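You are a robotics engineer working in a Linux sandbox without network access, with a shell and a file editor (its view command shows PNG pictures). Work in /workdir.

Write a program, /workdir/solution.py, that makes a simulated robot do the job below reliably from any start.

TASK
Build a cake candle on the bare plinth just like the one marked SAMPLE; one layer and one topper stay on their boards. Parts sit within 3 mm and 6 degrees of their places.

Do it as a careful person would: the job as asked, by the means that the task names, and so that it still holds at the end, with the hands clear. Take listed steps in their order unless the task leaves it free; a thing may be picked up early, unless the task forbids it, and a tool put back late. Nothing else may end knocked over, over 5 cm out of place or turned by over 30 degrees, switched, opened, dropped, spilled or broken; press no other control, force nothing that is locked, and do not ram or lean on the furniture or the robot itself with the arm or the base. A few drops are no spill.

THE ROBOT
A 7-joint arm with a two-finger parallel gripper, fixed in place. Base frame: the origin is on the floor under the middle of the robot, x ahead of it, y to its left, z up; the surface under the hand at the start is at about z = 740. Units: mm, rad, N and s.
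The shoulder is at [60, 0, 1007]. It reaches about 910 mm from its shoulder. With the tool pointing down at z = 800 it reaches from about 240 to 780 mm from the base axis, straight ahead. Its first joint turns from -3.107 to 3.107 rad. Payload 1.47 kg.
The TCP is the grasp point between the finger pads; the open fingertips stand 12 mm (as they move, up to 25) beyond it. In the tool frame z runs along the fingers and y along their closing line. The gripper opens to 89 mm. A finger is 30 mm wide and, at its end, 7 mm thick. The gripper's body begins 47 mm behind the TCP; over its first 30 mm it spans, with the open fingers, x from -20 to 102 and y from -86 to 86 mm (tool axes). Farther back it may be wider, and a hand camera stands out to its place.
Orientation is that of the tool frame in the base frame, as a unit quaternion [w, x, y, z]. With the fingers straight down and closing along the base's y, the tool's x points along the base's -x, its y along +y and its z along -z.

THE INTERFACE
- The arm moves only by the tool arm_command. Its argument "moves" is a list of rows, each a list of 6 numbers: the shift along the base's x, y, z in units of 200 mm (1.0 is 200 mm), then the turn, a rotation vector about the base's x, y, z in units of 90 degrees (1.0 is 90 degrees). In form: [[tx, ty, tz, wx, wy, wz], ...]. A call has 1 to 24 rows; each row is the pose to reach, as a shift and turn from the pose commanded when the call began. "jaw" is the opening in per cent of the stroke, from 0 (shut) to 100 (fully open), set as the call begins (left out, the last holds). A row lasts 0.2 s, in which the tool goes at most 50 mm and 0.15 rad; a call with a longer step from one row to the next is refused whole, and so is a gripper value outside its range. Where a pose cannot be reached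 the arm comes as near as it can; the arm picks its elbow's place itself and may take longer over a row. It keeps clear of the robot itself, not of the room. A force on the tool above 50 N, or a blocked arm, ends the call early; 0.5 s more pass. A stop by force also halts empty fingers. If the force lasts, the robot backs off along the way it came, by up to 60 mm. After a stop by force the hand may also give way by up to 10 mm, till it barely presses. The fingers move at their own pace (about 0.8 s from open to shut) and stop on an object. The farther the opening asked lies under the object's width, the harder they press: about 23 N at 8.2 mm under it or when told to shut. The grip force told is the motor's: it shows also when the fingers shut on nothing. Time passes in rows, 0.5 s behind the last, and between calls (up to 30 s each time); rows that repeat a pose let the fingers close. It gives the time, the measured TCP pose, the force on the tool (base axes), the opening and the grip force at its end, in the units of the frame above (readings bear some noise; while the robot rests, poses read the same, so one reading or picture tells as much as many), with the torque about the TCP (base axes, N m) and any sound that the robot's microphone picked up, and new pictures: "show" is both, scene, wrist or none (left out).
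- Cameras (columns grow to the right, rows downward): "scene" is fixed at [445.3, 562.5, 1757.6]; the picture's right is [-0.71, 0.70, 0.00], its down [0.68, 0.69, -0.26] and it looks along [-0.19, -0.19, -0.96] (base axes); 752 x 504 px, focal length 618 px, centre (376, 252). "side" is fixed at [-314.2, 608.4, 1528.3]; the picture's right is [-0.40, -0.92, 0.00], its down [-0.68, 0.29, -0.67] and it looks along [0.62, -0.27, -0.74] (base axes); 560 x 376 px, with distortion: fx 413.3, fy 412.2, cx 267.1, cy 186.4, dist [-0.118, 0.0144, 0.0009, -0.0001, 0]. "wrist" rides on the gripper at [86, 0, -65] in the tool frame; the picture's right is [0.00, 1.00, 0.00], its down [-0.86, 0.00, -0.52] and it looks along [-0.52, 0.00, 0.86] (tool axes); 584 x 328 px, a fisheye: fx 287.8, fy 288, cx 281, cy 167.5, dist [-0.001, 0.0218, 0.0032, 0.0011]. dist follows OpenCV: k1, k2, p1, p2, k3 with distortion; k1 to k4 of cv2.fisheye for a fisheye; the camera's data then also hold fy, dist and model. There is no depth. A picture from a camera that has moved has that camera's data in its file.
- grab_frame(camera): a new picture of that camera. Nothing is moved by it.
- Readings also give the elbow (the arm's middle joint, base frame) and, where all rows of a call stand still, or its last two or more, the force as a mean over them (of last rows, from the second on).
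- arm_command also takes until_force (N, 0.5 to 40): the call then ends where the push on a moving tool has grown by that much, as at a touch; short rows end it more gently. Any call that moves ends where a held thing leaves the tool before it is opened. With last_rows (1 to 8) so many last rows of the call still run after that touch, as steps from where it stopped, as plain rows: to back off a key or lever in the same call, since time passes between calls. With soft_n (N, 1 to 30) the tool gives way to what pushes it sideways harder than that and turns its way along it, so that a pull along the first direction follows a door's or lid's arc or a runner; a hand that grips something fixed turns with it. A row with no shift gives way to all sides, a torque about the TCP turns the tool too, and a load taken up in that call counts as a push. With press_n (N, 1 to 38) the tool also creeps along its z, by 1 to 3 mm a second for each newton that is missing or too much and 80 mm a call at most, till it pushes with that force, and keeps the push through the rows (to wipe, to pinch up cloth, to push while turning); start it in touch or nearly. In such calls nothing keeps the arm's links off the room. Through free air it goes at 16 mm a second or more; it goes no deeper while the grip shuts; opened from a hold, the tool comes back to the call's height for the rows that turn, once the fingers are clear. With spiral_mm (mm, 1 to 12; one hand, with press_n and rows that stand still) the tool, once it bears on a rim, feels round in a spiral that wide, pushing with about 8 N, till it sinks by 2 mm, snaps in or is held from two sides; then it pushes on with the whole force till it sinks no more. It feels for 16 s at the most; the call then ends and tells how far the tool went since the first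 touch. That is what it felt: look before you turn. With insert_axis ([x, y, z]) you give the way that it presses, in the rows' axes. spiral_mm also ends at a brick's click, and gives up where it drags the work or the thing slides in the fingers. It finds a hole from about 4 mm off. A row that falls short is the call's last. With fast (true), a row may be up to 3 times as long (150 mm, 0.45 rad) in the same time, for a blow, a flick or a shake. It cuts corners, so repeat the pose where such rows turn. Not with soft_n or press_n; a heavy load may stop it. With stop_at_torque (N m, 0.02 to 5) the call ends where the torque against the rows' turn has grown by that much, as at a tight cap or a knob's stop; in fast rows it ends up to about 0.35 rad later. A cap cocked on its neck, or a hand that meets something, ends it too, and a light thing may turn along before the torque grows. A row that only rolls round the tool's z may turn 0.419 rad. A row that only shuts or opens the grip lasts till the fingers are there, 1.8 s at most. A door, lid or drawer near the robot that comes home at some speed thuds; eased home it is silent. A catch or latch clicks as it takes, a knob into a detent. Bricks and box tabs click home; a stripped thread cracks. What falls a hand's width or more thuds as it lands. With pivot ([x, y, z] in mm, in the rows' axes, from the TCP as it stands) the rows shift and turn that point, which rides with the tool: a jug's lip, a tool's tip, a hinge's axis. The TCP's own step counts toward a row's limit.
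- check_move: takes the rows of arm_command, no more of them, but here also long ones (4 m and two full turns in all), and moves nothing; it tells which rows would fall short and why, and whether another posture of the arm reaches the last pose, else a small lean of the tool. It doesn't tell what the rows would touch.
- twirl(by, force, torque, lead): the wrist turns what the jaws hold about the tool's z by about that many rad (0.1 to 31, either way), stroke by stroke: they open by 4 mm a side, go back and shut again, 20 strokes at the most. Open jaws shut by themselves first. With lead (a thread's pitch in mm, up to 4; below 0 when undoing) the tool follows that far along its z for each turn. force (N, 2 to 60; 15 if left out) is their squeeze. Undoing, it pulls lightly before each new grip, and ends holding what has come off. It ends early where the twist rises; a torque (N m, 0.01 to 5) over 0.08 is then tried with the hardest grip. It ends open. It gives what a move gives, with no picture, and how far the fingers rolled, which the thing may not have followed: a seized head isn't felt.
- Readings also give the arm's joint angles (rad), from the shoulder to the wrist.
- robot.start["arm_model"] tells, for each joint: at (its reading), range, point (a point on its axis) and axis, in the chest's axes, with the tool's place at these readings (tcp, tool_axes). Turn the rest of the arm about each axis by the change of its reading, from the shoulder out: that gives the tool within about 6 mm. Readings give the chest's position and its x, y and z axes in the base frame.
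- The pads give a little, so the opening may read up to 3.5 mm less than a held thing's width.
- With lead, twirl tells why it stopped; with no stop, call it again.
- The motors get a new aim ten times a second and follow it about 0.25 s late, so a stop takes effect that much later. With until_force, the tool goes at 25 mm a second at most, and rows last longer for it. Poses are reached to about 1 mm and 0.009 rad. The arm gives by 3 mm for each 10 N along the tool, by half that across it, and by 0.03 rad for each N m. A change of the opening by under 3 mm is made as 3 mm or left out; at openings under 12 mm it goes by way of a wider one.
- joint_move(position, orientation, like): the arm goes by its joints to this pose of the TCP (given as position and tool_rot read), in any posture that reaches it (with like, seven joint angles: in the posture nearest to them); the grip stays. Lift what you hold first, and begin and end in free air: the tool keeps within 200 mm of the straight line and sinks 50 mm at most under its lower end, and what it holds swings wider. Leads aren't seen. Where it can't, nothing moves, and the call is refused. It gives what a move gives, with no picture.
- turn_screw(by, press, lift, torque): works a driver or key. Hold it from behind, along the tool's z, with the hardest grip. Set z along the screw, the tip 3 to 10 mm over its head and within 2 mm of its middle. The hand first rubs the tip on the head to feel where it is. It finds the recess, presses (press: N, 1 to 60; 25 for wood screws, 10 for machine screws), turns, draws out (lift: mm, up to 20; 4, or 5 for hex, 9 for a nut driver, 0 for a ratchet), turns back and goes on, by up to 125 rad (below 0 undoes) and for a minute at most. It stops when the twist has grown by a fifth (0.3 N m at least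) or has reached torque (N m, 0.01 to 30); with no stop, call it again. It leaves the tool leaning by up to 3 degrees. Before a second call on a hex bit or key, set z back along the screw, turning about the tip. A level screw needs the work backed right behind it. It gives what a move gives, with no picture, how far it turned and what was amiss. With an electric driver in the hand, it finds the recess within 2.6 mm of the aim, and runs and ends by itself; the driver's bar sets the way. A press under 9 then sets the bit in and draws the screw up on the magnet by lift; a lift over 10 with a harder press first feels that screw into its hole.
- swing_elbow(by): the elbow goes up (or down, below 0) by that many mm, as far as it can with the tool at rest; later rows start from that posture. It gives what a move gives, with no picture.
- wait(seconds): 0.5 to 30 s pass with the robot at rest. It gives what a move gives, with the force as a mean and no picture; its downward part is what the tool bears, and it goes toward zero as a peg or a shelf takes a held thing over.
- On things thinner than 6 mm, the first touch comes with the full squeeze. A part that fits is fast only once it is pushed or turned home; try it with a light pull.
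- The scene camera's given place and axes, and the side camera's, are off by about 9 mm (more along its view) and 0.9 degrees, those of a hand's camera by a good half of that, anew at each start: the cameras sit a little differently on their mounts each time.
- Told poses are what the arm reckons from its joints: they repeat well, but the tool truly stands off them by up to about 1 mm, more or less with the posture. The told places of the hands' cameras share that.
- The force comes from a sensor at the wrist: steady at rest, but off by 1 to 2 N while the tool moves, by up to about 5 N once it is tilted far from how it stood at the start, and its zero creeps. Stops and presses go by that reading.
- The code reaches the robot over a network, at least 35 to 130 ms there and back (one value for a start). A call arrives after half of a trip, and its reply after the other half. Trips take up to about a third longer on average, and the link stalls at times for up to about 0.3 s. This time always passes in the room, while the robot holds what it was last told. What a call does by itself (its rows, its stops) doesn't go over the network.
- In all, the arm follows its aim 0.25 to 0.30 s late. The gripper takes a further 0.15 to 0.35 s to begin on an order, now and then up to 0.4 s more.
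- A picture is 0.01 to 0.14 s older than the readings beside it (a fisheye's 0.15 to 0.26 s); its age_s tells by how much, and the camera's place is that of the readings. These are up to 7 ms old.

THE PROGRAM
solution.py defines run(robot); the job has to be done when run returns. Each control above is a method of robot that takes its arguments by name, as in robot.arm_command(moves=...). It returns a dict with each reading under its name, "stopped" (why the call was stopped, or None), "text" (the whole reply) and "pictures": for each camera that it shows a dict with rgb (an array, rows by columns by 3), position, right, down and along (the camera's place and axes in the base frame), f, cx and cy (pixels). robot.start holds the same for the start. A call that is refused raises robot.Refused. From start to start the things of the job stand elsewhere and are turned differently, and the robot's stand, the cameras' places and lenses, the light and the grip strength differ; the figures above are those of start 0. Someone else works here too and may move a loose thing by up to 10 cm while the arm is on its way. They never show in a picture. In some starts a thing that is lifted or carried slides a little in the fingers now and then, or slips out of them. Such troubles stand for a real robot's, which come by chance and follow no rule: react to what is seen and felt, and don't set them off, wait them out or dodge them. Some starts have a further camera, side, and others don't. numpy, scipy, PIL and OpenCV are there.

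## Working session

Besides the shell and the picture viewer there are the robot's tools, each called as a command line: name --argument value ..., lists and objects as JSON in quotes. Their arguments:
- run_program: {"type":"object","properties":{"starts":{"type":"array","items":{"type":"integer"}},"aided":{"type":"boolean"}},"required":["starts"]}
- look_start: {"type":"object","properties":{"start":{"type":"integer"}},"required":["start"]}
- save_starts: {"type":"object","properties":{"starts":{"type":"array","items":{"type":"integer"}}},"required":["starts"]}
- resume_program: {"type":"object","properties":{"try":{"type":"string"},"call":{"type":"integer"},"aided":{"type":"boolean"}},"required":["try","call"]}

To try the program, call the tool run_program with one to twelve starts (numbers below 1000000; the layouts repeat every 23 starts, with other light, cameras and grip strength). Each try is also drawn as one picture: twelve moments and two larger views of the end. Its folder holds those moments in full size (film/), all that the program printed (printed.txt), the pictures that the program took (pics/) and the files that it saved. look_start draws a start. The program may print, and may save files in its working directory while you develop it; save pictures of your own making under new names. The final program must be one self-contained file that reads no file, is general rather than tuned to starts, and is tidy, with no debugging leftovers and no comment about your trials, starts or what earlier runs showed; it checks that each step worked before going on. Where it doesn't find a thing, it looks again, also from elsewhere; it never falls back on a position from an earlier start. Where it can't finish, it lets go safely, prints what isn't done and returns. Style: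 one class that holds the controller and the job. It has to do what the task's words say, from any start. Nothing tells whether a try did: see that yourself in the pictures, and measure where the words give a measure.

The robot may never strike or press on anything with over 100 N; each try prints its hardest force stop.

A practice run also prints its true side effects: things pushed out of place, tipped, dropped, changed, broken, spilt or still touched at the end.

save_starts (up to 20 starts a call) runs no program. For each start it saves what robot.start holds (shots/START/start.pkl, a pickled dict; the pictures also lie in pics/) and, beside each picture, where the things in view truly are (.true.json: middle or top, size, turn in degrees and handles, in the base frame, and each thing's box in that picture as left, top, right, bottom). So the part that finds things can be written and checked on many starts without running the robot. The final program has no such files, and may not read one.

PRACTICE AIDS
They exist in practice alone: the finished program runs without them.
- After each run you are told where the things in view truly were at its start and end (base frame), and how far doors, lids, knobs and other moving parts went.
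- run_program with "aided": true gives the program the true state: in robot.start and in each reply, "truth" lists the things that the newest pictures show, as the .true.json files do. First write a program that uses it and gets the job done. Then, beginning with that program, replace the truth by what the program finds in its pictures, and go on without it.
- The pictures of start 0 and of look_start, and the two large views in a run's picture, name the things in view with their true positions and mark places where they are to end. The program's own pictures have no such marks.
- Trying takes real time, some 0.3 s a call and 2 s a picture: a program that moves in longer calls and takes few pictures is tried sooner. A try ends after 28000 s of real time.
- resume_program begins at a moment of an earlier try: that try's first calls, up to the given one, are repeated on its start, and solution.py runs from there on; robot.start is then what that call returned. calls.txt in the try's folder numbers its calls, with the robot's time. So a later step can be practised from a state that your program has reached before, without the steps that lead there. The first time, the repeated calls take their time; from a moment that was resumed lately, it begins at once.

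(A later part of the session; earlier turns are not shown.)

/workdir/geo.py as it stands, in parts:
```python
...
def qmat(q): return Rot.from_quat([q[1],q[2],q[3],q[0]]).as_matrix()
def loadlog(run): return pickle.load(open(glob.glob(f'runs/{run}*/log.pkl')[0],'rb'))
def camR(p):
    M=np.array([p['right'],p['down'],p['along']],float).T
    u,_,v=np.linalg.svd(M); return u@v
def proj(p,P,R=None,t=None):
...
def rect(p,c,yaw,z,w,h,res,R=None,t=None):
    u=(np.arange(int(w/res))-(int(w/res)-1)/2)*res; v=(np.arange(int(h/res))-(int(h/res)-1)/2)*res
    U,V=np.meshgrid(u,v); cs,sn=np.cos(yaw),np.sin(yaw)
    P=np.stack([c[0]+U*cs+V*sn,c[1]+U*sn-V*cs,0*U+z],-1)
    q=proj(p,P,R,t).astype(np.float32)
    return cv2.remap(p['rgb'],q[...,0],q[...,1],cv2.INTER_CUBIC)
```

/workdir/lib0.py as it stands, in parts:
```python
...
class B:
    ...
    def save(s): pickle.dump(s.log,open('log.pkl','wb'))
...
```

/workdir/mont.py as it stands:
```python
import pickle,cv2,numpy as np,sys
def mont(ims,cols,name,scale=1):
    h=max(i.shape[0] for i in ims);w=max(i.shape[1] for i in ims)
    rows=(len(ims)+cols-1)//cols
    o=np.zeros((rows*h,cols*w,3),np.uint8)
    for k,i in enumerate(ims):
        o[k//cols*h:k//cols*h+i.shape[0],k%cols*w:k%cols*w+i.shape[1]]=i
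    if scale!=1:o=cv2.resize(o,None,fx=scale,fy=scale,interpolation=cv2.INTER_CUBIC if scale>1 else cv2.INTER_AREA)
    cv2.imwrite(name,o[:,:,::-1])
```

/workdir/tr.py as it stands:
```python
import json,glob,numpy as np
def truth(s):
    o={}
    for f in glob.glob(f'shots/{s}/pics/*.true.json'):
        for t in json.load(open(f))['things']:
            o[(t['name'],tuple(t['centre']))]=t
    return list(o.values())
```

```bash
cd /workdir; for d in runs/007_*; do echo $d; grep -E "^!!|left the tool|out of reach" $d/printed.txt | grep -v chime | grep -v "^stopped in" | cut -c1-170 | uniq; done 2>&1 | head -70
```

```text
runs/007_start0
stopped stopped in row 4: the held thing left the tool; the commanded pose is now the measured one
!! LOST sw1
runs/007_start1
!! LOST white wax layer
out of reach, approached as far as the arm can: row 1 (row 1: the arm is stretched; short by 16.0 mm and 0.087 rad)
!! MOVED wax heart 184.0 [453.0, 558.0, 819.0] 29.0 -> [516.0, 512.0, 746.0] -159.0 92
!! MOVED wax strawberry 184.0 [148.0, 655.0, 759.0] -50.0 -> [432.0, 639.0, 751.0] -150.0 100
runs/007_start10
!! LOST brown wax layer
out of reach, approached as far as the arm can: row 1 (row 1: the arm is stretched; short by 19.0 mm and 0.122 rad)
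runs/007_start17
!! LOST brown wax layer
out of reach, approached as far as the arm can: row 1 (row 1: the arm is stretched; short by 14.0 mm and 0.122 rad)
!! LOST white wax layer
out of reach, approached as far as the arm can: row 1 (row 1: the arm is stretched; short by 33.0 mm and 0.0 rad)
runs/007_start2
runs/007_start21
runs/007_start4
!! LOST brown wax layer
out of reach, approached as far as the arm can: row 1 (row 1: the arm is stretched; short by 20.0 mm and 0.122 rad)
!! LOST white wax layer
out of reach, approached as far as the arm can: row 1 (row 1: the arm is stretched; short by 24.0 mm and 0.052 rad)
!! MOVED wax strawberry 179.9 [134.0, 661.0, 759.0] -56.0 -> [513.0, 635.0, 751.0] 5.0 101
runs/007_start5
stopped stopped in row 4: the held thing left the tool; the commanded pose is now the measured one
!! LOST cream wax layer
stopped stopped in row 4: the held thing left the tool; the commanded pose is now the measured one
!! LOST sw0
runs/007_start6
runs/007_start7
runs/007_start8
runs/007_start9
!! LOST brown wax layer
out of reach, approached as far as the arm can: row 1 (row 1: joint 1 at its end (1 is at the shoulder); short by 12.0 mm and 0.105 rad)
!! MOVED pink wax layer 34.5 [593.0, 200.0, 758.0] -46.0 -> [425.0, 383.0, 746.0] 133.0 180
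!! LOST yellow wax layer
out of reach, approached as far as the arm can: row 1 (row 1: joint 1 at its end (1 is at the shoulder); short by 32.0 mm and 0.017 rad)
stopped stopped in row 5: the held thing left the tool; the commanded pose is now the measured one
!! LOST cream wax layer
out of reach, approached as far as the arm can: row 4 (row 4: joint 1 at its end (1 is at the shoulder); short by 7.0 mm and 0.07 rad)
!! LOST white wax layer
out of reach, approached as far as the arm can: row 1 (row 1: joint 1 at its end (1 is at the shoulder); short by 38.0 mm and 0.017 rad)
!! LOST sw0
out of reach, approached as far as the arm can: row 1 (row 1: joint 1 at its end (1 is at the shoulder); short by 31.0 mm and 0.0 rad)
!! LOST wax strawberry
out of reach, approached as far as the arm can: row 1 (row 1: joint 1 at its end (1 is at the shoulder); short by 31.0 mm and 0.017 rad)
```

save_starts --starts '[40,41,42,43,44,45,63,67,86,90]'

```text
shots/40: start.pkl, pics/000_scene.true.json, pics/000_wrist.true.json, pics/000_side.true.json
shots/41: start.pkl, pics/000_scene.true.json, pics/000_wrist.true.json, pics/000_side.true.json
shots/42: start.pkl, pics/000_scene.true.json, pics/000_wrist.true.json, pics/000_side.true.json
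shots/43: start.pkl, pics/000_scene.true.json, pics/000_wrist.true.json, pics/000_side.true.json
shots/44: start.pkl, pics/000_scene.true.json, pics/000_wrist.true.json, pics/000_side.true.json
shots/45: start.pkl, pics/000_scene.true.json, pics/000_wrist.true.json, pics/000_side.true.json
shots/63: start.pkl, pics/000_scene.true.json, pics/000_wrist.true.json, pics/000_side.true.json
shots/67: start.pkl, pics/000_scene.true.json, pics/000_wrist.true.json, pics/000_side.true.json
shots/86: start.pkl, pics/000_scene.true.json, pics/000_wrist.true.json, pics/000_side.true.json
shots/90: start.pkl, pics/000_scene.true.json, pics/000_wrist.true.json, pics/000_side.true.json
```

```bash
cd /workdir; python3 -c "
from tr import *
for s in range(23):
    T={}
    for k in (s,s+23):
        for t in truth(k): T[t['name']]=t
    o=''
    for n in ['brown wax layer','cream wax layer','white wax layer','cake plinth']:
        t=T[n]; c=np.array(t['centre'][:2])-[60,0]; r=np.hypot(*c); y=np.radians(t['yaw']); d=abs(c[0]*np.sin(y)-c[1]*np.cos(y))
        o+=' %s r%3d d%3d b%2d |'%(n[:5],r,d,np.degrees(np.arccos(min(1,d/r))))
    print('%2d'%s,o)
for s in [40,41,42,43,44,45,63,67,86,90]:
    for t in truth(s):
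        if t['tilt'] or (t['foot_top_z'][0]==740 and ('wax' in t['name'] or 'swirl' in t['name'])): print(s,t['name'],t['centre'],t['yaw'])
"; grep -B3 -A12 "MOVED pink" runs/007_start9/printed.txt | cut -c1-150| head -30; grep -A4 "LOST cream" runs/007_start5/printed.txt | cut -c1-150; grep -B18 "LOST cream" runs/007_start5/printed.txt | grep -E "lifted|over|time|posi"
```

```text
 0  brown r627 d605 b15 | cream r551 d525 b17 | white r698 d502 b44 | cake  r591 d 53 b84 |
 1  brown r704 d686 b12 | cream r627 d607 b14 | white r747 d634 b31 | cake  r682 d297 b64 |
 2  brown r638 d620 b13 | cream r559 d539 b15 | white r700 d682 b13 | cake  r604 d561 b21 |
 3  brown r641 d583 b24 | cream r568 d502 b27 | white r620 d586 b19 | cake  r546 d438 b36 |
 4  brown r746 d735 b 9 | cream r667 d655 b11 | white r734 d577 b38 | cake  r677 d201 b72 |
 5  brown r662 d657 b 6 | cream r583 d578 b 7 | white r582 d533 b23 | cake  r486 d123 b75 |
 6  brown r633 d620 b11 | cream r555 d541 b12 | white r655 d579 b27 | cake  r459 d192 b65 |
 7  brown r705 d691 b11 | cream r626 d610 b12 | white r634 d628 b 7 | cake  r518 d487 b20 |
 8  brown r719 d690 b16 | cream r642 d610 b18 | white r638 d626 b11 | cake  r596 d 44 b85 |
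 9  brown r719 d682 b18 | cream r643 d602 b20 | white r632 d505 b36 | cake  r603 d602 b 2 |
10  brown r781 d675 b30 | cream r713 d595 b33 | white r700 d594 b31 | cake  r645 d619 b16 |
11  brown r789 d784 b 6 | cream r709 d703 b 7 | white r718 d567 b37 | cake  r691 d676 b12 |
12  brown r797 d785 b 9 | cream r719 d706 b10 | white r696 d593 b31 | cake  r614 d609 b 7 |
13  brown r713 d700 b10 | cream r635 d621 b12 | white r590 d440 b41 | cake  r502 d438 b29 |
14  brown r766 d764 b 4 | cream r686 d684 b 5 | white r631 d577 b23 | cake  r548 d546 b 4 |
15  brown r647 d639 b 8 | cream r568 d559 b10 | white r694 d627 b25 | cake  r591 d 98 b80 |
16  brown r647 d552 b31 | cream r581 d472 b35 | white r668 d586 b28 | cake  r591 d416 b45 |
17  brown r787 d772 b11 | cream r709 d692 b12 | white r759 d680 b26 | cake  r628 d614 b12 |
18  brown r604 d532 b28 | cream r535 d452 b32 | white r668 d467 b45 | cake  r579 d 66 b83 |
19  brown r633 d632 b 3 | cream r553 d552 b 4 | white r624 d481 b39 | cake  r564 d554 b10 |
20  brown r713 d709 b 6 | cream r635 d630 b 7 | white r765 d717 b20 | cake  r634 d371 b54 |
21  brown r682 d681 b 2 | cream r601 d600 b 2 | white r579 d493 b31 | cake  r519 d155 b72 |
22  brown r601 d601 b 0 | cream r521 d521 b 0 | white r577 d488 b32 | cake  r466 d454 b13 |
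40 wax heart [501.0, 241.0, 756.0] -54.0
44 wax strawberry [48.0, 525.0, 756.0] 131.0
63 wax heart [501.0, 241.0, 756.0] -54.0
67 wax strawberry [48.0, 525.0, 756.0] 131.0
86 wax heart [501.0, 241.0, 756.0] -54.0
90 wax strawberry [48.0, 525.0, 756.0] 131.0
   pink wax layer over [ 0.1 -0.8 19.1] yaw 0 tilt 0 w 49.9
stopped stopped in row 8: the force on the tool changed by as much as was asked; the commanded pose now lies on the row's line, as far along as the to
   pink wax layer down [ 0.5  0.  19.6] yaw 0 tilt 0 w 49.9
!! MOVED pink wax layer 34.5 [593.0, 200.0, 758.0] -46.0 -> [425.0, 383.0, 746.0] 133.0 180
   yellow wax layer lifted [ 227.7 -108.6  125.1] yaw -8 tilt 0 w 0.0
!! LOST yellow wax layer
time: 40.8
position: [447.7, 443.7, 883.1]
tool_rot: [0.0, 0.42, 0.907, 0.004]
contact_force: [0.1, 0.1, 0.2]
moment: [-0.01, 0.02, -0.01]
gripper_width: 0.0
grasp_force: 22.6
joint angles: [3.061, -1.246, -1.56, 1.569, -1.25, 1.574, -0.782]
elbow: [340.9, 29.9, 1101.1]
out of reach, approached as far as the arm can: row 1 (row 1: joint 1 at its end (1 is at the shoulder); short by 32.0 mm and 0.017 rad)
!! LOST cream wax layer
time: 89.8
position: [393.7, 353.6, 894.7]
tool_rot: [-0.001, 0.962, 0.274, 0.001]
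contact_force: [-0.1, 0.1, 0.0]
time: 86.1
position: [619.8, 166.1, 895.8]
chest position: [-0.0, 0.0, 1007.0]
   cream wax layer lifted [  1.7   1.2 137.8] yaw 0 tilt 0 w 24.0
   cream wax layer over [ 91.8 279.2 136.5] yaw 82 tilt 0 w 0.0
```

```bash
cd /workdir; cat > cal0.py <<'E'
from geo import *
from scipy.optimize import least_squares
import sys
L=loadlog('005')
A=[]
for e in L:
    if e['cam']!='wrist': continue
    p=e['pictures']['wrist'];d=e['st'];R=qmat(d['tool_rot'])
    A.append(np.r_[R.T@(p['position']-d['position']),Rot.from_matrix(R.T@camR(p)).as_rotvec(degrees=True)])
A=np.array(A);print(A.mean(0).round(2),A.std(0).round(2)); print(A[::8].round(2))
def rays(p,q):
    x=(q[...,0]-p['cx'])/p['f'];y=(q[...,1]-p['cy'])/p['fy'];d=np.hypot(x,y)+1e-12;th=d.copy();k=p['dist']
    for _ in range(8):
        t2=th*th; th=d/(1+t2*(k[0]+t2*(k[1]+t2*(k[2]+t2*k[3]))))
    s=np.sin(th)/d
    return np.stack([x*s,y*s,np.cos(th)],-1)
def pose(p,m):
    R=camR(p); return R@Rot.from_rotvec(m[3:6]).as_matrix(), p['position']+R@m[:3]
L=loadlog('004'); V=[e['pictures']['wrist'] for e in L[1:7]]
c=np.array([406,480.]);yaw=np.radians(-131); m=np.zeros(7); m[6]=756; res=0.5
for it in range(3):
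    ims=[cv2.cvtColor(rect(p,c,yaw,m[6],240,150,res,*pose(p,m)),cv2.COLOR_RGB2GRAY).astype(np.float32) for p in V]
    ims=[np.log(i+10) for i in ims]; ims=[cv2.GaussianBlur(i,(0,0),1.2)-cv2.GaussianBlur(i,(0,0),6) for i in ims]
    H,W=ims[0].shape; S=50 if it==0 else 6; r=20; obs=[]
    def world(u,v):
        U=(u-(W-1)/2)*res;Vv=(v-(H-1)/2)*res;cs,sn=np.cos(yaw),np.sin(yaw); return [c[0]+U*cs+Vv*sn,c[1]+U*sn-Vv*cs,m[6]]
    for i in range(len(V)):
      for j in range(i+1,len(V)):
        for u in np.arange(-66,67,22)/res+W//2:
          for v in np.array([-22,0,22])/res+H//2:
            u,v=int(u),int(v)
            s=cv2.matchTemplate(ims[j][v-r-S:v+r+S+1,u-r-S:u+r+S+1],ims[i][v-r:v+r+1,u-r:u+r+1],cv2.TM_CCOEFF_NORMED)
            _,mx,_,(a,b)=cv2.minMaxLoc(s)
            if mx<0.6 or not(0<a<2*S and 0<b<2*S): continue
            da=(s[b,a-1]-s[b,a+1])/2/(s[b,a-1]+s[b,a+1]-2*mx);db=(s[b-1,a]-s[b+1,a])/2/(s[b-1,a]+s[b+1,a]-2*mx)
            obs.append((i,j,rays(V[i],proj(V[i],world(u,v),*pose(V[i],m))),rays(V[j],proj(V[j],world(u+a+da-S,v+b+db-S),*pose(V[j],m)))))
    I=np.array([o[0] for o in obs]);J=np.array([o[1] for o in obs]);ri=np.array([o[2] for o in obs]);rj=np.array([o[3] for o in obs])
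    def f(m):
        P=[pose(p,m) for p in V];Rs=np.array([p[0] for p in P]);ts=np.array([p[1] for p in P])
        def hit(I,r):
            d=np.einsum('nij,nj->ni',Rs[I],r); return (ts[I]+d*((m[6]-ts[I,2])/d[:,2])[:,None])[:,:2]
        return (hit(I,ri)-hit(J,rj)).ravel()
    o=least_squares(f,m,loss='cauchy',f_scale=0.5,x_scale=[1,1,1,.01,.01,.01,1]); m=o.x
    e=f(m).reshape(-1,2)
    print(it,len(obs),m[:3].round(2),np.degrees(m[3:6]).round(2),m[6].round(2),np.median(np.abs(e)))
for i in range(6): print([e[(I==i)&(J==j)].mean(0).round(2).tolist() for j in range(i+1,6)])
np.save('m004.npy',m)
from mont import mont
mont([rect(p,c,yaw,m[6],200,110,0.5,*pose(p,m)) for p in V],3,'v/a.png')
E
python3 cal0.py
```

```text
[ 86.76   0.16 -64.15 -24.36 -24.41  87.57] [0.56 0.24 0.17 0.07 0.05 0.05]
[[ 8.696e+01 -4.100e-01 -6.434e+01 -2.443e+01 -2.438e+01  8.756e+01]
 [ 8.695e+01 -1.700e-01 -6.447e+01 -2.434e+01 -2.435e+01  8.762e+01]
 [ 8.579e+01  1.700e-01 -6.396e+01 -2.449e+01 -2.442e+01  8.757e+01]
 [ 8.738e+01  3.100e-01 -6.399e+01 -2.431e+01 -2.447e+01  8.755e+01]
 [ 8.727e+01  2.600e-01 -6.428e+01 -2.447e+01 -2.446e+01  8.761e+01]
 [ 8.724e+01  4.400e-01 -6.409e+01 -2.443e+01 -2.451e+01  8.754e+01]
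 [ 8.715e+01  7.000e-02 -6.417e+01 -2.443e+01 -2.455e+01  8.749e+01]
 [ 8.709e+01  1.900e-01 -6.410e+01 -2.437e+01 -2.435e+01  8.748e+01]
 [ 8.713e+01  4.400e-01 -6.430e+01 -2.431e+01 -2.447e+01  8.756e+01]]
0 305 [ 1.56 -5.24  5.74] [-0.25 -0.34  1.2 ] 755.49 0.1606190759638082
1 308 [ 1.5  -5.2   6.35] [-0.25 -0.33  1.16] 755.61 0.15966096891690995
2 309 [ 1.47 -5.18  6.49] [-0.24 -0.32  1.16] 755.64 0.16103433006520618
[[0.19, -0.19], [-0.17, -0.17], [0.22, -0.01], [-0.09, -0.24], [0.01, -0.16]]
[[-0.34, 0.06], [0.03, 0.19], [-0.26, -0.03], [-0.18, 0.06]]
[[0.37, 0.15], [0.07, -0.09], [0.13, 0.0]]
[[-0.3, -0.25], [-0.23, -0.15]]
[[0.1, 0.05]]
[]
```

View /workdir/v/a.png

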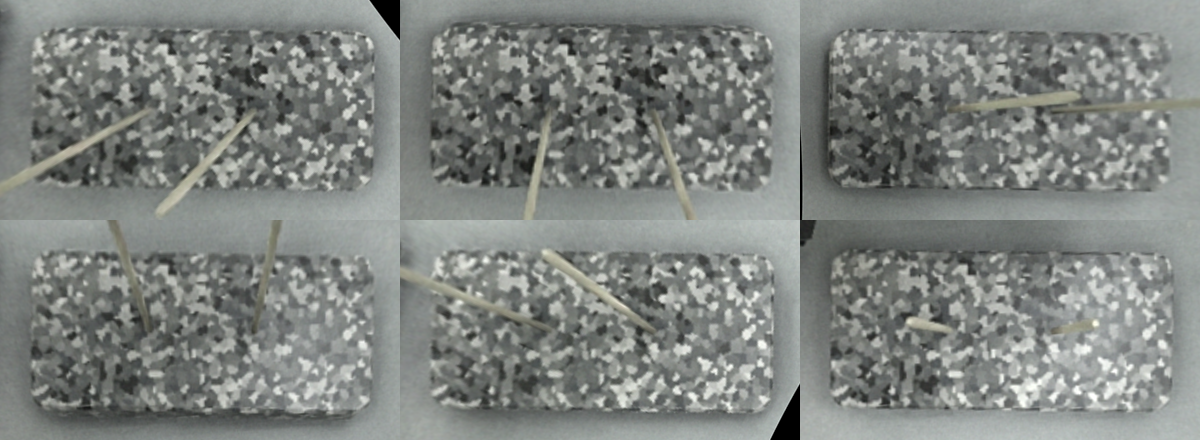

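```bash
cd /workdir; cat > t1.py <<'E'
from geo import *
for run in ['005','007_start2/','007_start7/','007_start8/','007_start6/']:
    L=pickle.load(open(glob.glob(f'runs/{run}*/log.pkl' if '/' not in run else f'runs/{run}log.pkl')[0],'rb'))
    A=[];b=[];A2=[];rows=[]
    for e in L:
        if e['cam']!='wrist': continue
        p=e['pictures']['wrist'];d=e['st'];R=qmat(d['tool_rot'])
        A.append(np.c_[R,np.eye(3)[:,:2]]);b.append(p['position']-d['position'])
        rows.append(np.r_[np.array(d['position']),np.degrees(np.arctan2(R[1,0],R[0,0])),p['position']-d['position']-R@[86.1,0,-64.1]])
    A=np.vstack(A);b=np.concatenate(b)
    x=np.linalg.lstsq(A,b,rcond=None)[0];print(run,x.round(2),(A@x-b).reshape(-1,3).std(0).round(2))
    if run=='007_start8/': 
        np.set_printoptions(suppress=True); print(np.array(rows)[::3].round(1))
E
python3 t1.py
```

```text
005 [ 8.632e+01  4.000e-02 -6.415e+01  6.100e-01 -3.800e-01] [0.17 0.17 0.17]
007_start2/ [ 8.631e+01 -2.000e-02 -6.425e+01 -1.800e-01  5.500e-01] [0.16 0.13 0.16]
007_start7/ [ 8.628e+01  4.000e-02 -6.419e+01  6.700e-01 -1.500e-01] [0.18 0.17 0.19]
007_start8/ [ 8.634e+01  5.000e-02 -6.423e+01  5.700e-01  2.700e-01] [0.14 0.16 0.29]
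[[736.1 243.5 815.3 -54.3   0.8   0.   -0. ]
 [477.3 427.4 796.4  49.7   0.5   0.4   0.7]
 [606.4 150.8 894.5 -53.8   0.6   0.1  -0. ]
 [475.9 426.9 894.8  49.8   0.9   0.4   0.6]
 [475.5 426.5 894.7  50.3   0.9   0.4   0.8]
 [672.  196.1 814.1 -54.1   0.8   0.4   0.3]
 [476.3 427.4 821.1  50.1   0.9   0.2   0.4]
 [274.2 602.5 895.1 148.8   0.3   0.3  -0. ]
 [475.6 427.1 891.9  49.9   0.9   0.5  -0. ]
 [492.8 446.5 894.9  50.1   0.8   0.6   0.1]
 [552.4 111.4 814.6 -54.    0.8  -0.    0. ]
 [459.7 407.1 842.6  50.1   0.7   0.5  -0.1]
 [523.4 153.5 895.3 -53.9   0.4  -0.2   0.1]
 [476.5 427.1 895.5  50.4   0.6   0.5  -0.3]
 [509.3 467.2 894.5  49.9   0.9   0.4   0.3]
 [582.8  69.1 815.2 -53.7   0.9  -0.2  -0.1]
 [442.6 387.4 849.9  49.9   1.    0.6   0.4]]
007_start6/ [ 86.3    0.02 -64.15   0.71   0.33] [0.15 0.17 0.18]
```

```bash
cd /workdir; cat > t2.py <<'E'
from geo import *
from tr import truth
import collections
np.set_printoptions(suppress=True,linewidth=150)
C=collections.defaultdict(list)
def samp(p,P):
    q=proj(p,P); ok=(q[:,0]>2)&(q[:,0]<581)&(q[:,1]>2)&(q[:,1]<235)
    if ok.mean()<0.7: return None
    q=q[ok].round().astype(int); return p['rgb'][q[:,1],q[:,0]].astype(float)
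for s in list(range(46))+[63,67,86,90]:
    d=pickle.load(open(f'shots/{s}/start.pkl','rb'));p=d['pictures']['wrist']
    T={t['name']:t for t in truth(s)}
    c=np.array(T['cake plinth']['centre']); g=np.mgrid[-150:151:10,-150:151:10].reshape(2,-1).T
    q=proj(p,np.c_[g+c[:2],np.full(len(g),740)]);ok=(q[:,0]>2)&(q[:,0]<581)&(q[:,1]>2)&(q[:,1]<235);q=q[ok].round().astype(int)
    if len(q)<100: continue
    v=p['rgb'][q[:,1],q[:,0]].astype(float); w=np.median(v[v.sum(1)>np.percentile(v.sum(1),40)],0)
    C['table'].append(w)
    for n,t in T.items():
        y=np.radians(t['yaw']);u=np.array([np.cos(y),np.sin(y),0]);vv=np.array([-u[1],u[0],0]);c=np.array(t['centre'])
        if 'wax layer' in n:
            P=np.array([c+a*u+b*vv+[0,0,6] for a in range(-50,51,5) for b in range(-12,13,4)])
            x=samp(p,P)
            if x is not None: C[n].append(np.r_[np.median(x,0)/w,np.median(x,0).max()])
        if n=='pink wax layer' or n=='yellow wax layer':
            P=np.array([c+a*u+b*vv+[0,0,-6] for a in range(-70,71,5) for b in (-42,-40,-38,38,40,42)])
            x=samp(p,P)
            if x is not None: C['wood'].append(np.r_[np.median(x,0)/w,0])
        if t['size'][0]<25 and n.split()[-1] in('heart','strawberry','macaron','blueberry','swirl'):
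            P=np.array([c+[a,b,8] for a in range(-16,17,2) for b in range(-16,17,2)])
            x=samp(p,P)
            if x is None: continue
            x=x/w; k={'heart':x[:,0]+x[:,2]-2*x[:,1],'strawberry':x[:,0]-x[:,1],'macaron':x[:,2]-x[:,1],'blueberry':x[:,2]-x[:,0],'swirl':x[:,1]}[n.split()[-1]]
            C[n].append(np.r_[np.median(x[np.argsort(-k)[:30]],0),0])
print(np.array(C.pop('table')).round().astype(int).tolist())
for n,v in C.items():
    v=np.array(v); h=cv2.cvtColor(v[None,:,:3].astype(np.float32),cv2.COLOR_RGB2HSV)[0]; h[:,0]=(h[:,0]+90)%360-90
    print('%-17s'%n,len(v),np.median(v[:,:3],0).round(2),'H',np.percentile(h[:,0],[0,10,50,90,100]).round(),'S',np.percentile(h[:,1],[0,10,50,90,100]).round(2),'V',np.percentile(h[:,2],[0,10,50,90,100]).round(2),v[:,3].max())
E
python3 t2.py
```

```text
[[188, 195, 191], [160, 160, 150], [187, 194, 190], [145, 148, 144], [159, 158, 150], [205, 172, 150], [161, 158, 153], [139, 143, 136], [153, 163, 168], [170, 172, 165], [163, 165, 156], [170, 173, 169], [156, 166, 167], [169, 176, 173], [166, 170, 165], [190, 188, 176], [141, 142, 135], [152, 158, 156], [176, 176, 172], [166, 167, 161], [167, 171, 168], [155, 159, 155], [142, 146, 137], [139, 139, 131], [151, 147, 137], [151, 153, 151], [156, 165, 166], [158, 167, 167], [155, 148, 137], [134, 135, 134], [147, 151, 147], [158, 159, 155], [161, 164, 158], [160, 161, 151], [170, 175, 160], [166, 172, 172], [143, 151, 151], [193, 193, 185], [173, 173, 167], [166, 172, 168], [161, 167, 160], [150, 149, 142], [134, 142, 142], [166, 175, 177], [105, 105, 101], [160, 162, 156], [163, 167, 163], [161, 171, 168], [177, 181, 170]]
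pink wax layer    32 [1.36 0.89 1.04] H [-24. -19. -19. -18. -17.] S [0.29 0.34 0.35 0.35 0.36] V [1.24 1.29 1.36 1.48 1.55] 255.0
wood              52 [0.6  0.44 0.34] H [-17.  17.  24.  25.  49.] S [0.34 0.38 0.42 0.48 0.64] V [0.46 0.5  0.6  0.7  1.08] 0.0
yellow wax layer  22 [1.22 1.02 0.41] H [44. 44. 45. 45. 46.] S [0.64 0.64 0.67 0.68 0.69] V [1.09 1.12 1.22 1.33 1.35] 238.0
cream wax layer   25 [1.39 1.31 1.07] H [42. 43. 44. 46. 48.] S [0.17 0.23 0.24 0.24 0.25] V [1.31 1.32 1.39 1.5  1.57] 255.0
white wax layer   29 [1.27 1.24 1.23] H [13. 15. 23. 37. 43.] S [0.02 0.03 0.04 0.04 0.04] V [1.05 1.19 1.27 1.34 1.37] 254.0
cream swirl       35 [1.2  1.14 1.05] H [27. 30. 34. 38. 39.] S [0.1  0.11 0.12 0.13 0.14] V [1.02 1.07 1.2  1.32 1.4 ] 0.0
wax macaron       33 [0.99 0.74 1.23] H [-90. -90. -89. 270. 270.] S [0.38 0.39 0.4  0.41 0.42] V [1.   1.11 1.23 1.3  1.42] 0.0
wax heart         37 [1.23 0.6  0.83] H [-23. -23. -22. -21. -20.] S [0.47 0.5  0.51 0.52 0.54] V [1.04 1.1  1.23 1.36 1.4 ] 0.0
wax strawberry    16 [0.92 0.25 0.23] H [1. 1. 1. 2. 3.] S [0.72 0.73 0.75 0.77 0.77] V [0.83 0.86 0.92 1.06 1.09] 0.0
wax blueberry     19 [0.38 0.48 0.77] H [224. 224. 225. 226. 227.] S [0.46 0.47 0.52 0.54 0.55] V [0.7  0.72 0.77 0.85 0.88] 0.0
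brown wax layer   16 [0.64 0.45 0.35] H [19. 19. 20. 21. 21.] S [0.42 0.44 0.46 0.47 0.5 ] V [0.6  0.61 0.64 0.7  0.72] 120.0
green wax layer   9 [0.78 0.99 0.68] H [ 97.  97.  98. 101. 101.] S [0.31 0.31 0.31 0.33 0.33] V [0.89 0.91 0.99 1.01 1.03] 177.0
```

```bash
cd /workdir && ls && cat lib0.py && cat geo.py && cat cal0.py
```

```text
cal0.py
geo.py
lib0.py
m004.npy
mont.py
pics
runs
sh.py
shots
solution.py
start0
t1.py
t2.py
tr.py
v
import numpy as np, cv2, pickle, time
from scipy.spatial.transform import Rotation as Rot
def qmat(q): return Rot.from_quat([q[1],q[2],q[3],q[0]]).as_matrix()
def toolR(h,tilt=0.0):
    c,s=np.cos(h),np.sin(h)
    R=np.array([[c,s,0],[s,-c,0],[0,0,-1.0]])
    return R@Rot.from_rotvec([0,tilt,0]).as_matrix()
CAMP=np.array([86,0,-65.]); CAMZ=np.array([-0.5167,0,0.8561])
class B:
    def __init__(s,robot):
        s.r=robot; s.last=robot.start; s.n=0; s.log=[]
    @property
    def p(s): return np.array(s.last['position'],float)
    @property
    def R(s): return qmat(s.last['tool_rot'])
    def cmd(s,rows,**k):
        s.last=s.r.arm_command(moves=[list(map(float,r)) for r in rows],**k)
        if s.last['stopped']: print('stopped',s.last['stopped'])
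        return s.last
    def head(s):
        R=s.R; h=np.arctan2(R[0,1],-R[1,1]); j=s.last['joint angles']
        return h+2*np.pi*np.round((j[0]-j[6]-h)/2/np.pi)
    def pick_h(s,h,p,period=2*np.pi):
        a=np.arctan2(p[1],p[0]-60)
        return h+period*np.round((a-h)/period)
    def go(s,p,h,tilt=0,step=40,**k):
        p=np.array(p,float)
        while True:
            h0=s.head()
            if abs(h-h0)<2.4: break
            f=2.0/abs(h-h0)
            s.go(s.p+(p-s.p)*f,h0+(h-h0)*f,tilt,step)
        d=p-s.p; w=Rot.from_matrix(toolR(h,tilt)@s.R.T).as_rotvec()
        n=int(max(1,np.ceil(np.linalg.norm(d)/step),np.ceil(np.linalg.norm(w)/0.14)))
        rows=[np.r_[d/200,w/(np.pi/2)]*(i+1)/n for i in range(n)]
        rows+= [rows[-1]]*min(2,24-n)
        return s.cmd(rows,**k)
    def look(s,P,h,dist,tilt=0,tag=''):
        R=toolR(h,tilt); p=np.array(P)-R@(CAMP+dist*CAMZ)
        s.go(p,h,tilt); print(tag,'err',np.round(s.p-p,1),s.last['joint angles'])
        return s.snap(tag)
    def snap(s,tag='',cam='wrist'):
        r=s.r.grab_frame(camera=cam)
        s.log.append(dict(tag=tag,cam=cam,st={k:v for k,v in s.last.items() if k!='pictures'},**{k:v for k,v in r.items()}))
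        if 'position' in r: s.last=r
        return r
    def save(s): pickle.dump(s.log,open('log.pkl','wb'))
    def rep(s,tag=''):
        l=s.last; print(tag,'t',l['time'],'p',l['position'],'F',l['contact_force'],'M',l['moment'],'w',l['gripper_width'],l['grasp_force'],l['stopped'])
    def jaw(s,mm,n=4):
        return s.cmd([[0]*6]*n,jaw=float(np.clip(mm/0.89,0,100)))
    def dz(s,dz,step=5,**k):
        n=int(min(24,np.ceil(abs(dz)/step)))
        return s.cmd([[0,0,dz*(i+1)/n/200,0,0,0] for i in range(n)],**k)
    def fine(s,p,h,tilt=0):
        s.go(p,h,tilt)
        if np.linalg.norm(s.p-p)>0.4: s.go(p,h,tilt)
def tip(w): return 12-42.04+np.sqrt(55**2-(35.465-(89-w)/2)**2)
import numpy as np, cv2, pickle, glob
from scipy.spatial.transform import Rotation as Rot
def qmat(q): return Rot.from_quat([q[1],q[2],q[3],q[0]]).as_matrix()
def loadlog(run): return pickle.load(open(glob.glob(f'runs/{run}*/log.pkl')[0],'rb'))
def camR(p):
    M=np.array([p['right'],p['down'],p['along']],float).T
    u,_,v=np.linalg.svd(M); return u@v
def proj(p,P,R=None,t=None):
    R=camR(p) if R is None else R; t=p['position'] if t is None else t
    c=(np.asarray(P,float)-t)@R
    if p.get('model')=='fisheye':
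        r=np.hypot(c[...,0],c[...,1])+1e-12; th=np.arctan2(r,c[...,2]); k=p['dist']; t2=th*th
        d=th*(1+t2*(k[0]+t2*(k[1]+t2*(k[2]+t2*k[3]))))/r
        x,y=c[...,0]*d,c[...,1]*d
    else:
        x,y=c[...,0]/c[...,2],c[...,1]/c[...,2]
        if 'dist' in p:
            k1,k2,p1,p2,k3=p['dist']; r2=x*x+y*y; g=1+r2*(k1+r2*(k2+r2*k3))
            x,y=x*g+2*p1*x*y+p2*(r2+2*x*x),y*g+p1*(r2+2*y*y)+2*p2*x*y
    return np.stack([x*p['f']+p['cx'],y*p.get('fy',p['f'])+p['cy']],-1)
def rect(p,c,yaw,z,w,h,res,R=None,t=None):
    u=(np.arange(int(w/res))-(int(w/res)-1)/2)*res; v=(np.arange(int(h/res))-(int(h/res)-1)/2)*res
    U,V=np.meshgrid(u,v); cs,sn=np.cos(yaw),np.sin(yaw)
    P=np.stack([c[0]+U*cs+V*sn,c[1]+U*sn-V*cs,0*U+z],-1)
    q=proj(p,P,R,t).astype(np.float32)
    return cv2.remap(p['rgb'],q[...,0],q[...,1],cv2.INTER_CUBIC)
from geo import *
from scipy.optimize import least_squares
import sys
L=loadlog('005')
A=[]
for e in L:
    if e['cam']!='wrist': continue
    p=e['pictures']['wrist'];d=e['st'];R=qmat(d['tool_rot'])
    A.append(np.r_[R.T@(p['position']-d['position']),Rot.from_matrix(R.T@camR(p)).as_rotvec(degrees=True)])
A=np.array(A);print(A.mean(0).round(2),A.std(0).round(2)); print(A[::8].round(2))
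def rays(p,q):
    x=(q[...,0]-p['cx'])/p['f'];y=(q[...,1]-p['cy'])/p['fy'];d=np.hypot(x,y)+1e-12;th=d.copy();k=p['dist']
    for _ in range(8):
        t2=th*th; th=d/(1+t2*(k[0]+t2*(k[1]+t2*(k[2]+t2*k[3]))))
    s=np.sin(th)/d
    return np.stack([x*s,y*s,np.cos(th)],-1)
def pose(p,m):
    R=camR(p); return R@Rot.from_rotvec(m[3:6]).as_matrix(), p['position']+R@m[:3]
L=loadlog('004'); V=[e['pictures']['wrist'] for e in L[1:7]]
c=np.array([406,480.]);yaw=np.radians(-131); m=np.zeros(7); m[6]=756; res=0.5
for it in range(3):
    ims=[cv2.cvtColor(rect(p,c,yaw,m[6],240,150,res,*pose(p,m)),cv2.COLOR_RGB2GRAY).astype(np.float32) for p in V]
    ims=[np.log(i+10) for i in ims]; ims=[cv2.GaussianBlur(i,(0,0),1.2)-cv2.GaussianBlur(i,(0,0),6) for i in ims]
    H,W=ims[0].shape; S=50 if it==0 else 6; r=20; obs=[]
    def world(u,v):
        U=(u-(W-1)/2)*res;Vv=(v-(H-1)/2)*res;cs,sn=np.cos(yaw),np.sin(yaw); return [c[0]+U*cs+Vv*sn,c[1]+U*sn-Vv*cs,m[6]]
    for i in range(len(V)):
      for j in range(i+1,len(V)):
        for u in np.arange(-66,67,22)/res+W//2:
          for v in np.array([-22,0,22])/res+H//2:
            u,v=int(u),int(v)
            s=cv2.matchTemplate(ims[j][v-r-S:v+r+S+1,u-r-S:u+r+S+1],ims[i][v-r:v+r+1,u-r:u+r+1],cv2.TM_CCOEFF_NORMED)
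            _,mx,_,(a,b)=cv2.minMaxLoc(s)
            if mx<0.6 or not(0<a<2*S and 0<b<2*S): continue
            da=(s[b,a-1]-s[b,a+1])/2/(s[b,a-1]+s[b,a+1]-2*mx);db=(s[b-1,a]-s[b+1,a])/2/(s[b-1,a]+s[b+1,a]-2*mx)
            obs.append((i,j,rays(V[i],proj(V[i],world(u,v),*pose(V[i],m))),rays(V[j],proj(V[j],world(u+a+da-S,v+b+db-S),*pose(V[j],m)))))
    I=np.array([o[0] for o in obs]);J=np.array([o[1] for o in obs]);ri=np.array([o[2] for o in obs]);rj=np.array([o[3] for o in obs])
    def f(m):
        P=[pose(p,m) for p in V];Rs=np.array([p[0] for p in P]);ts=np.array([p[1] for p in P])
        def hit(I,r):
            d=np.einsum('nij,nj->ni',Rs[I],r); return (ts[I]+d*((m[6]-ts[I,2])/d[:,2])[:,None])[:,:2]
        return (hit(I,ri)-hit(J,rj)).ravel()
    o=least_squares(f,m,loss='cauchy',f_scale=0.5,x_scale=[1,1,1,.01,.01,.01,1]); m=o.x
    e=f(m).reshape(-1,2)
    print(it,len(obs),m[:3].round(2),np.degrees(m[3:6]).round(2),m[6].round(2),np.median(np.abs(e)))
for i in range(6): print([e[(I==i)&(J==j)].mean(0).round(2).tolist() for j in range(i+1,6)])
np.save('m004.npy',m)
from mont import mont
mont([rect(p,c,yaw,m[6],200,110,0.5,*pose(p,m)) for p in V],3,'v/a.png')
```

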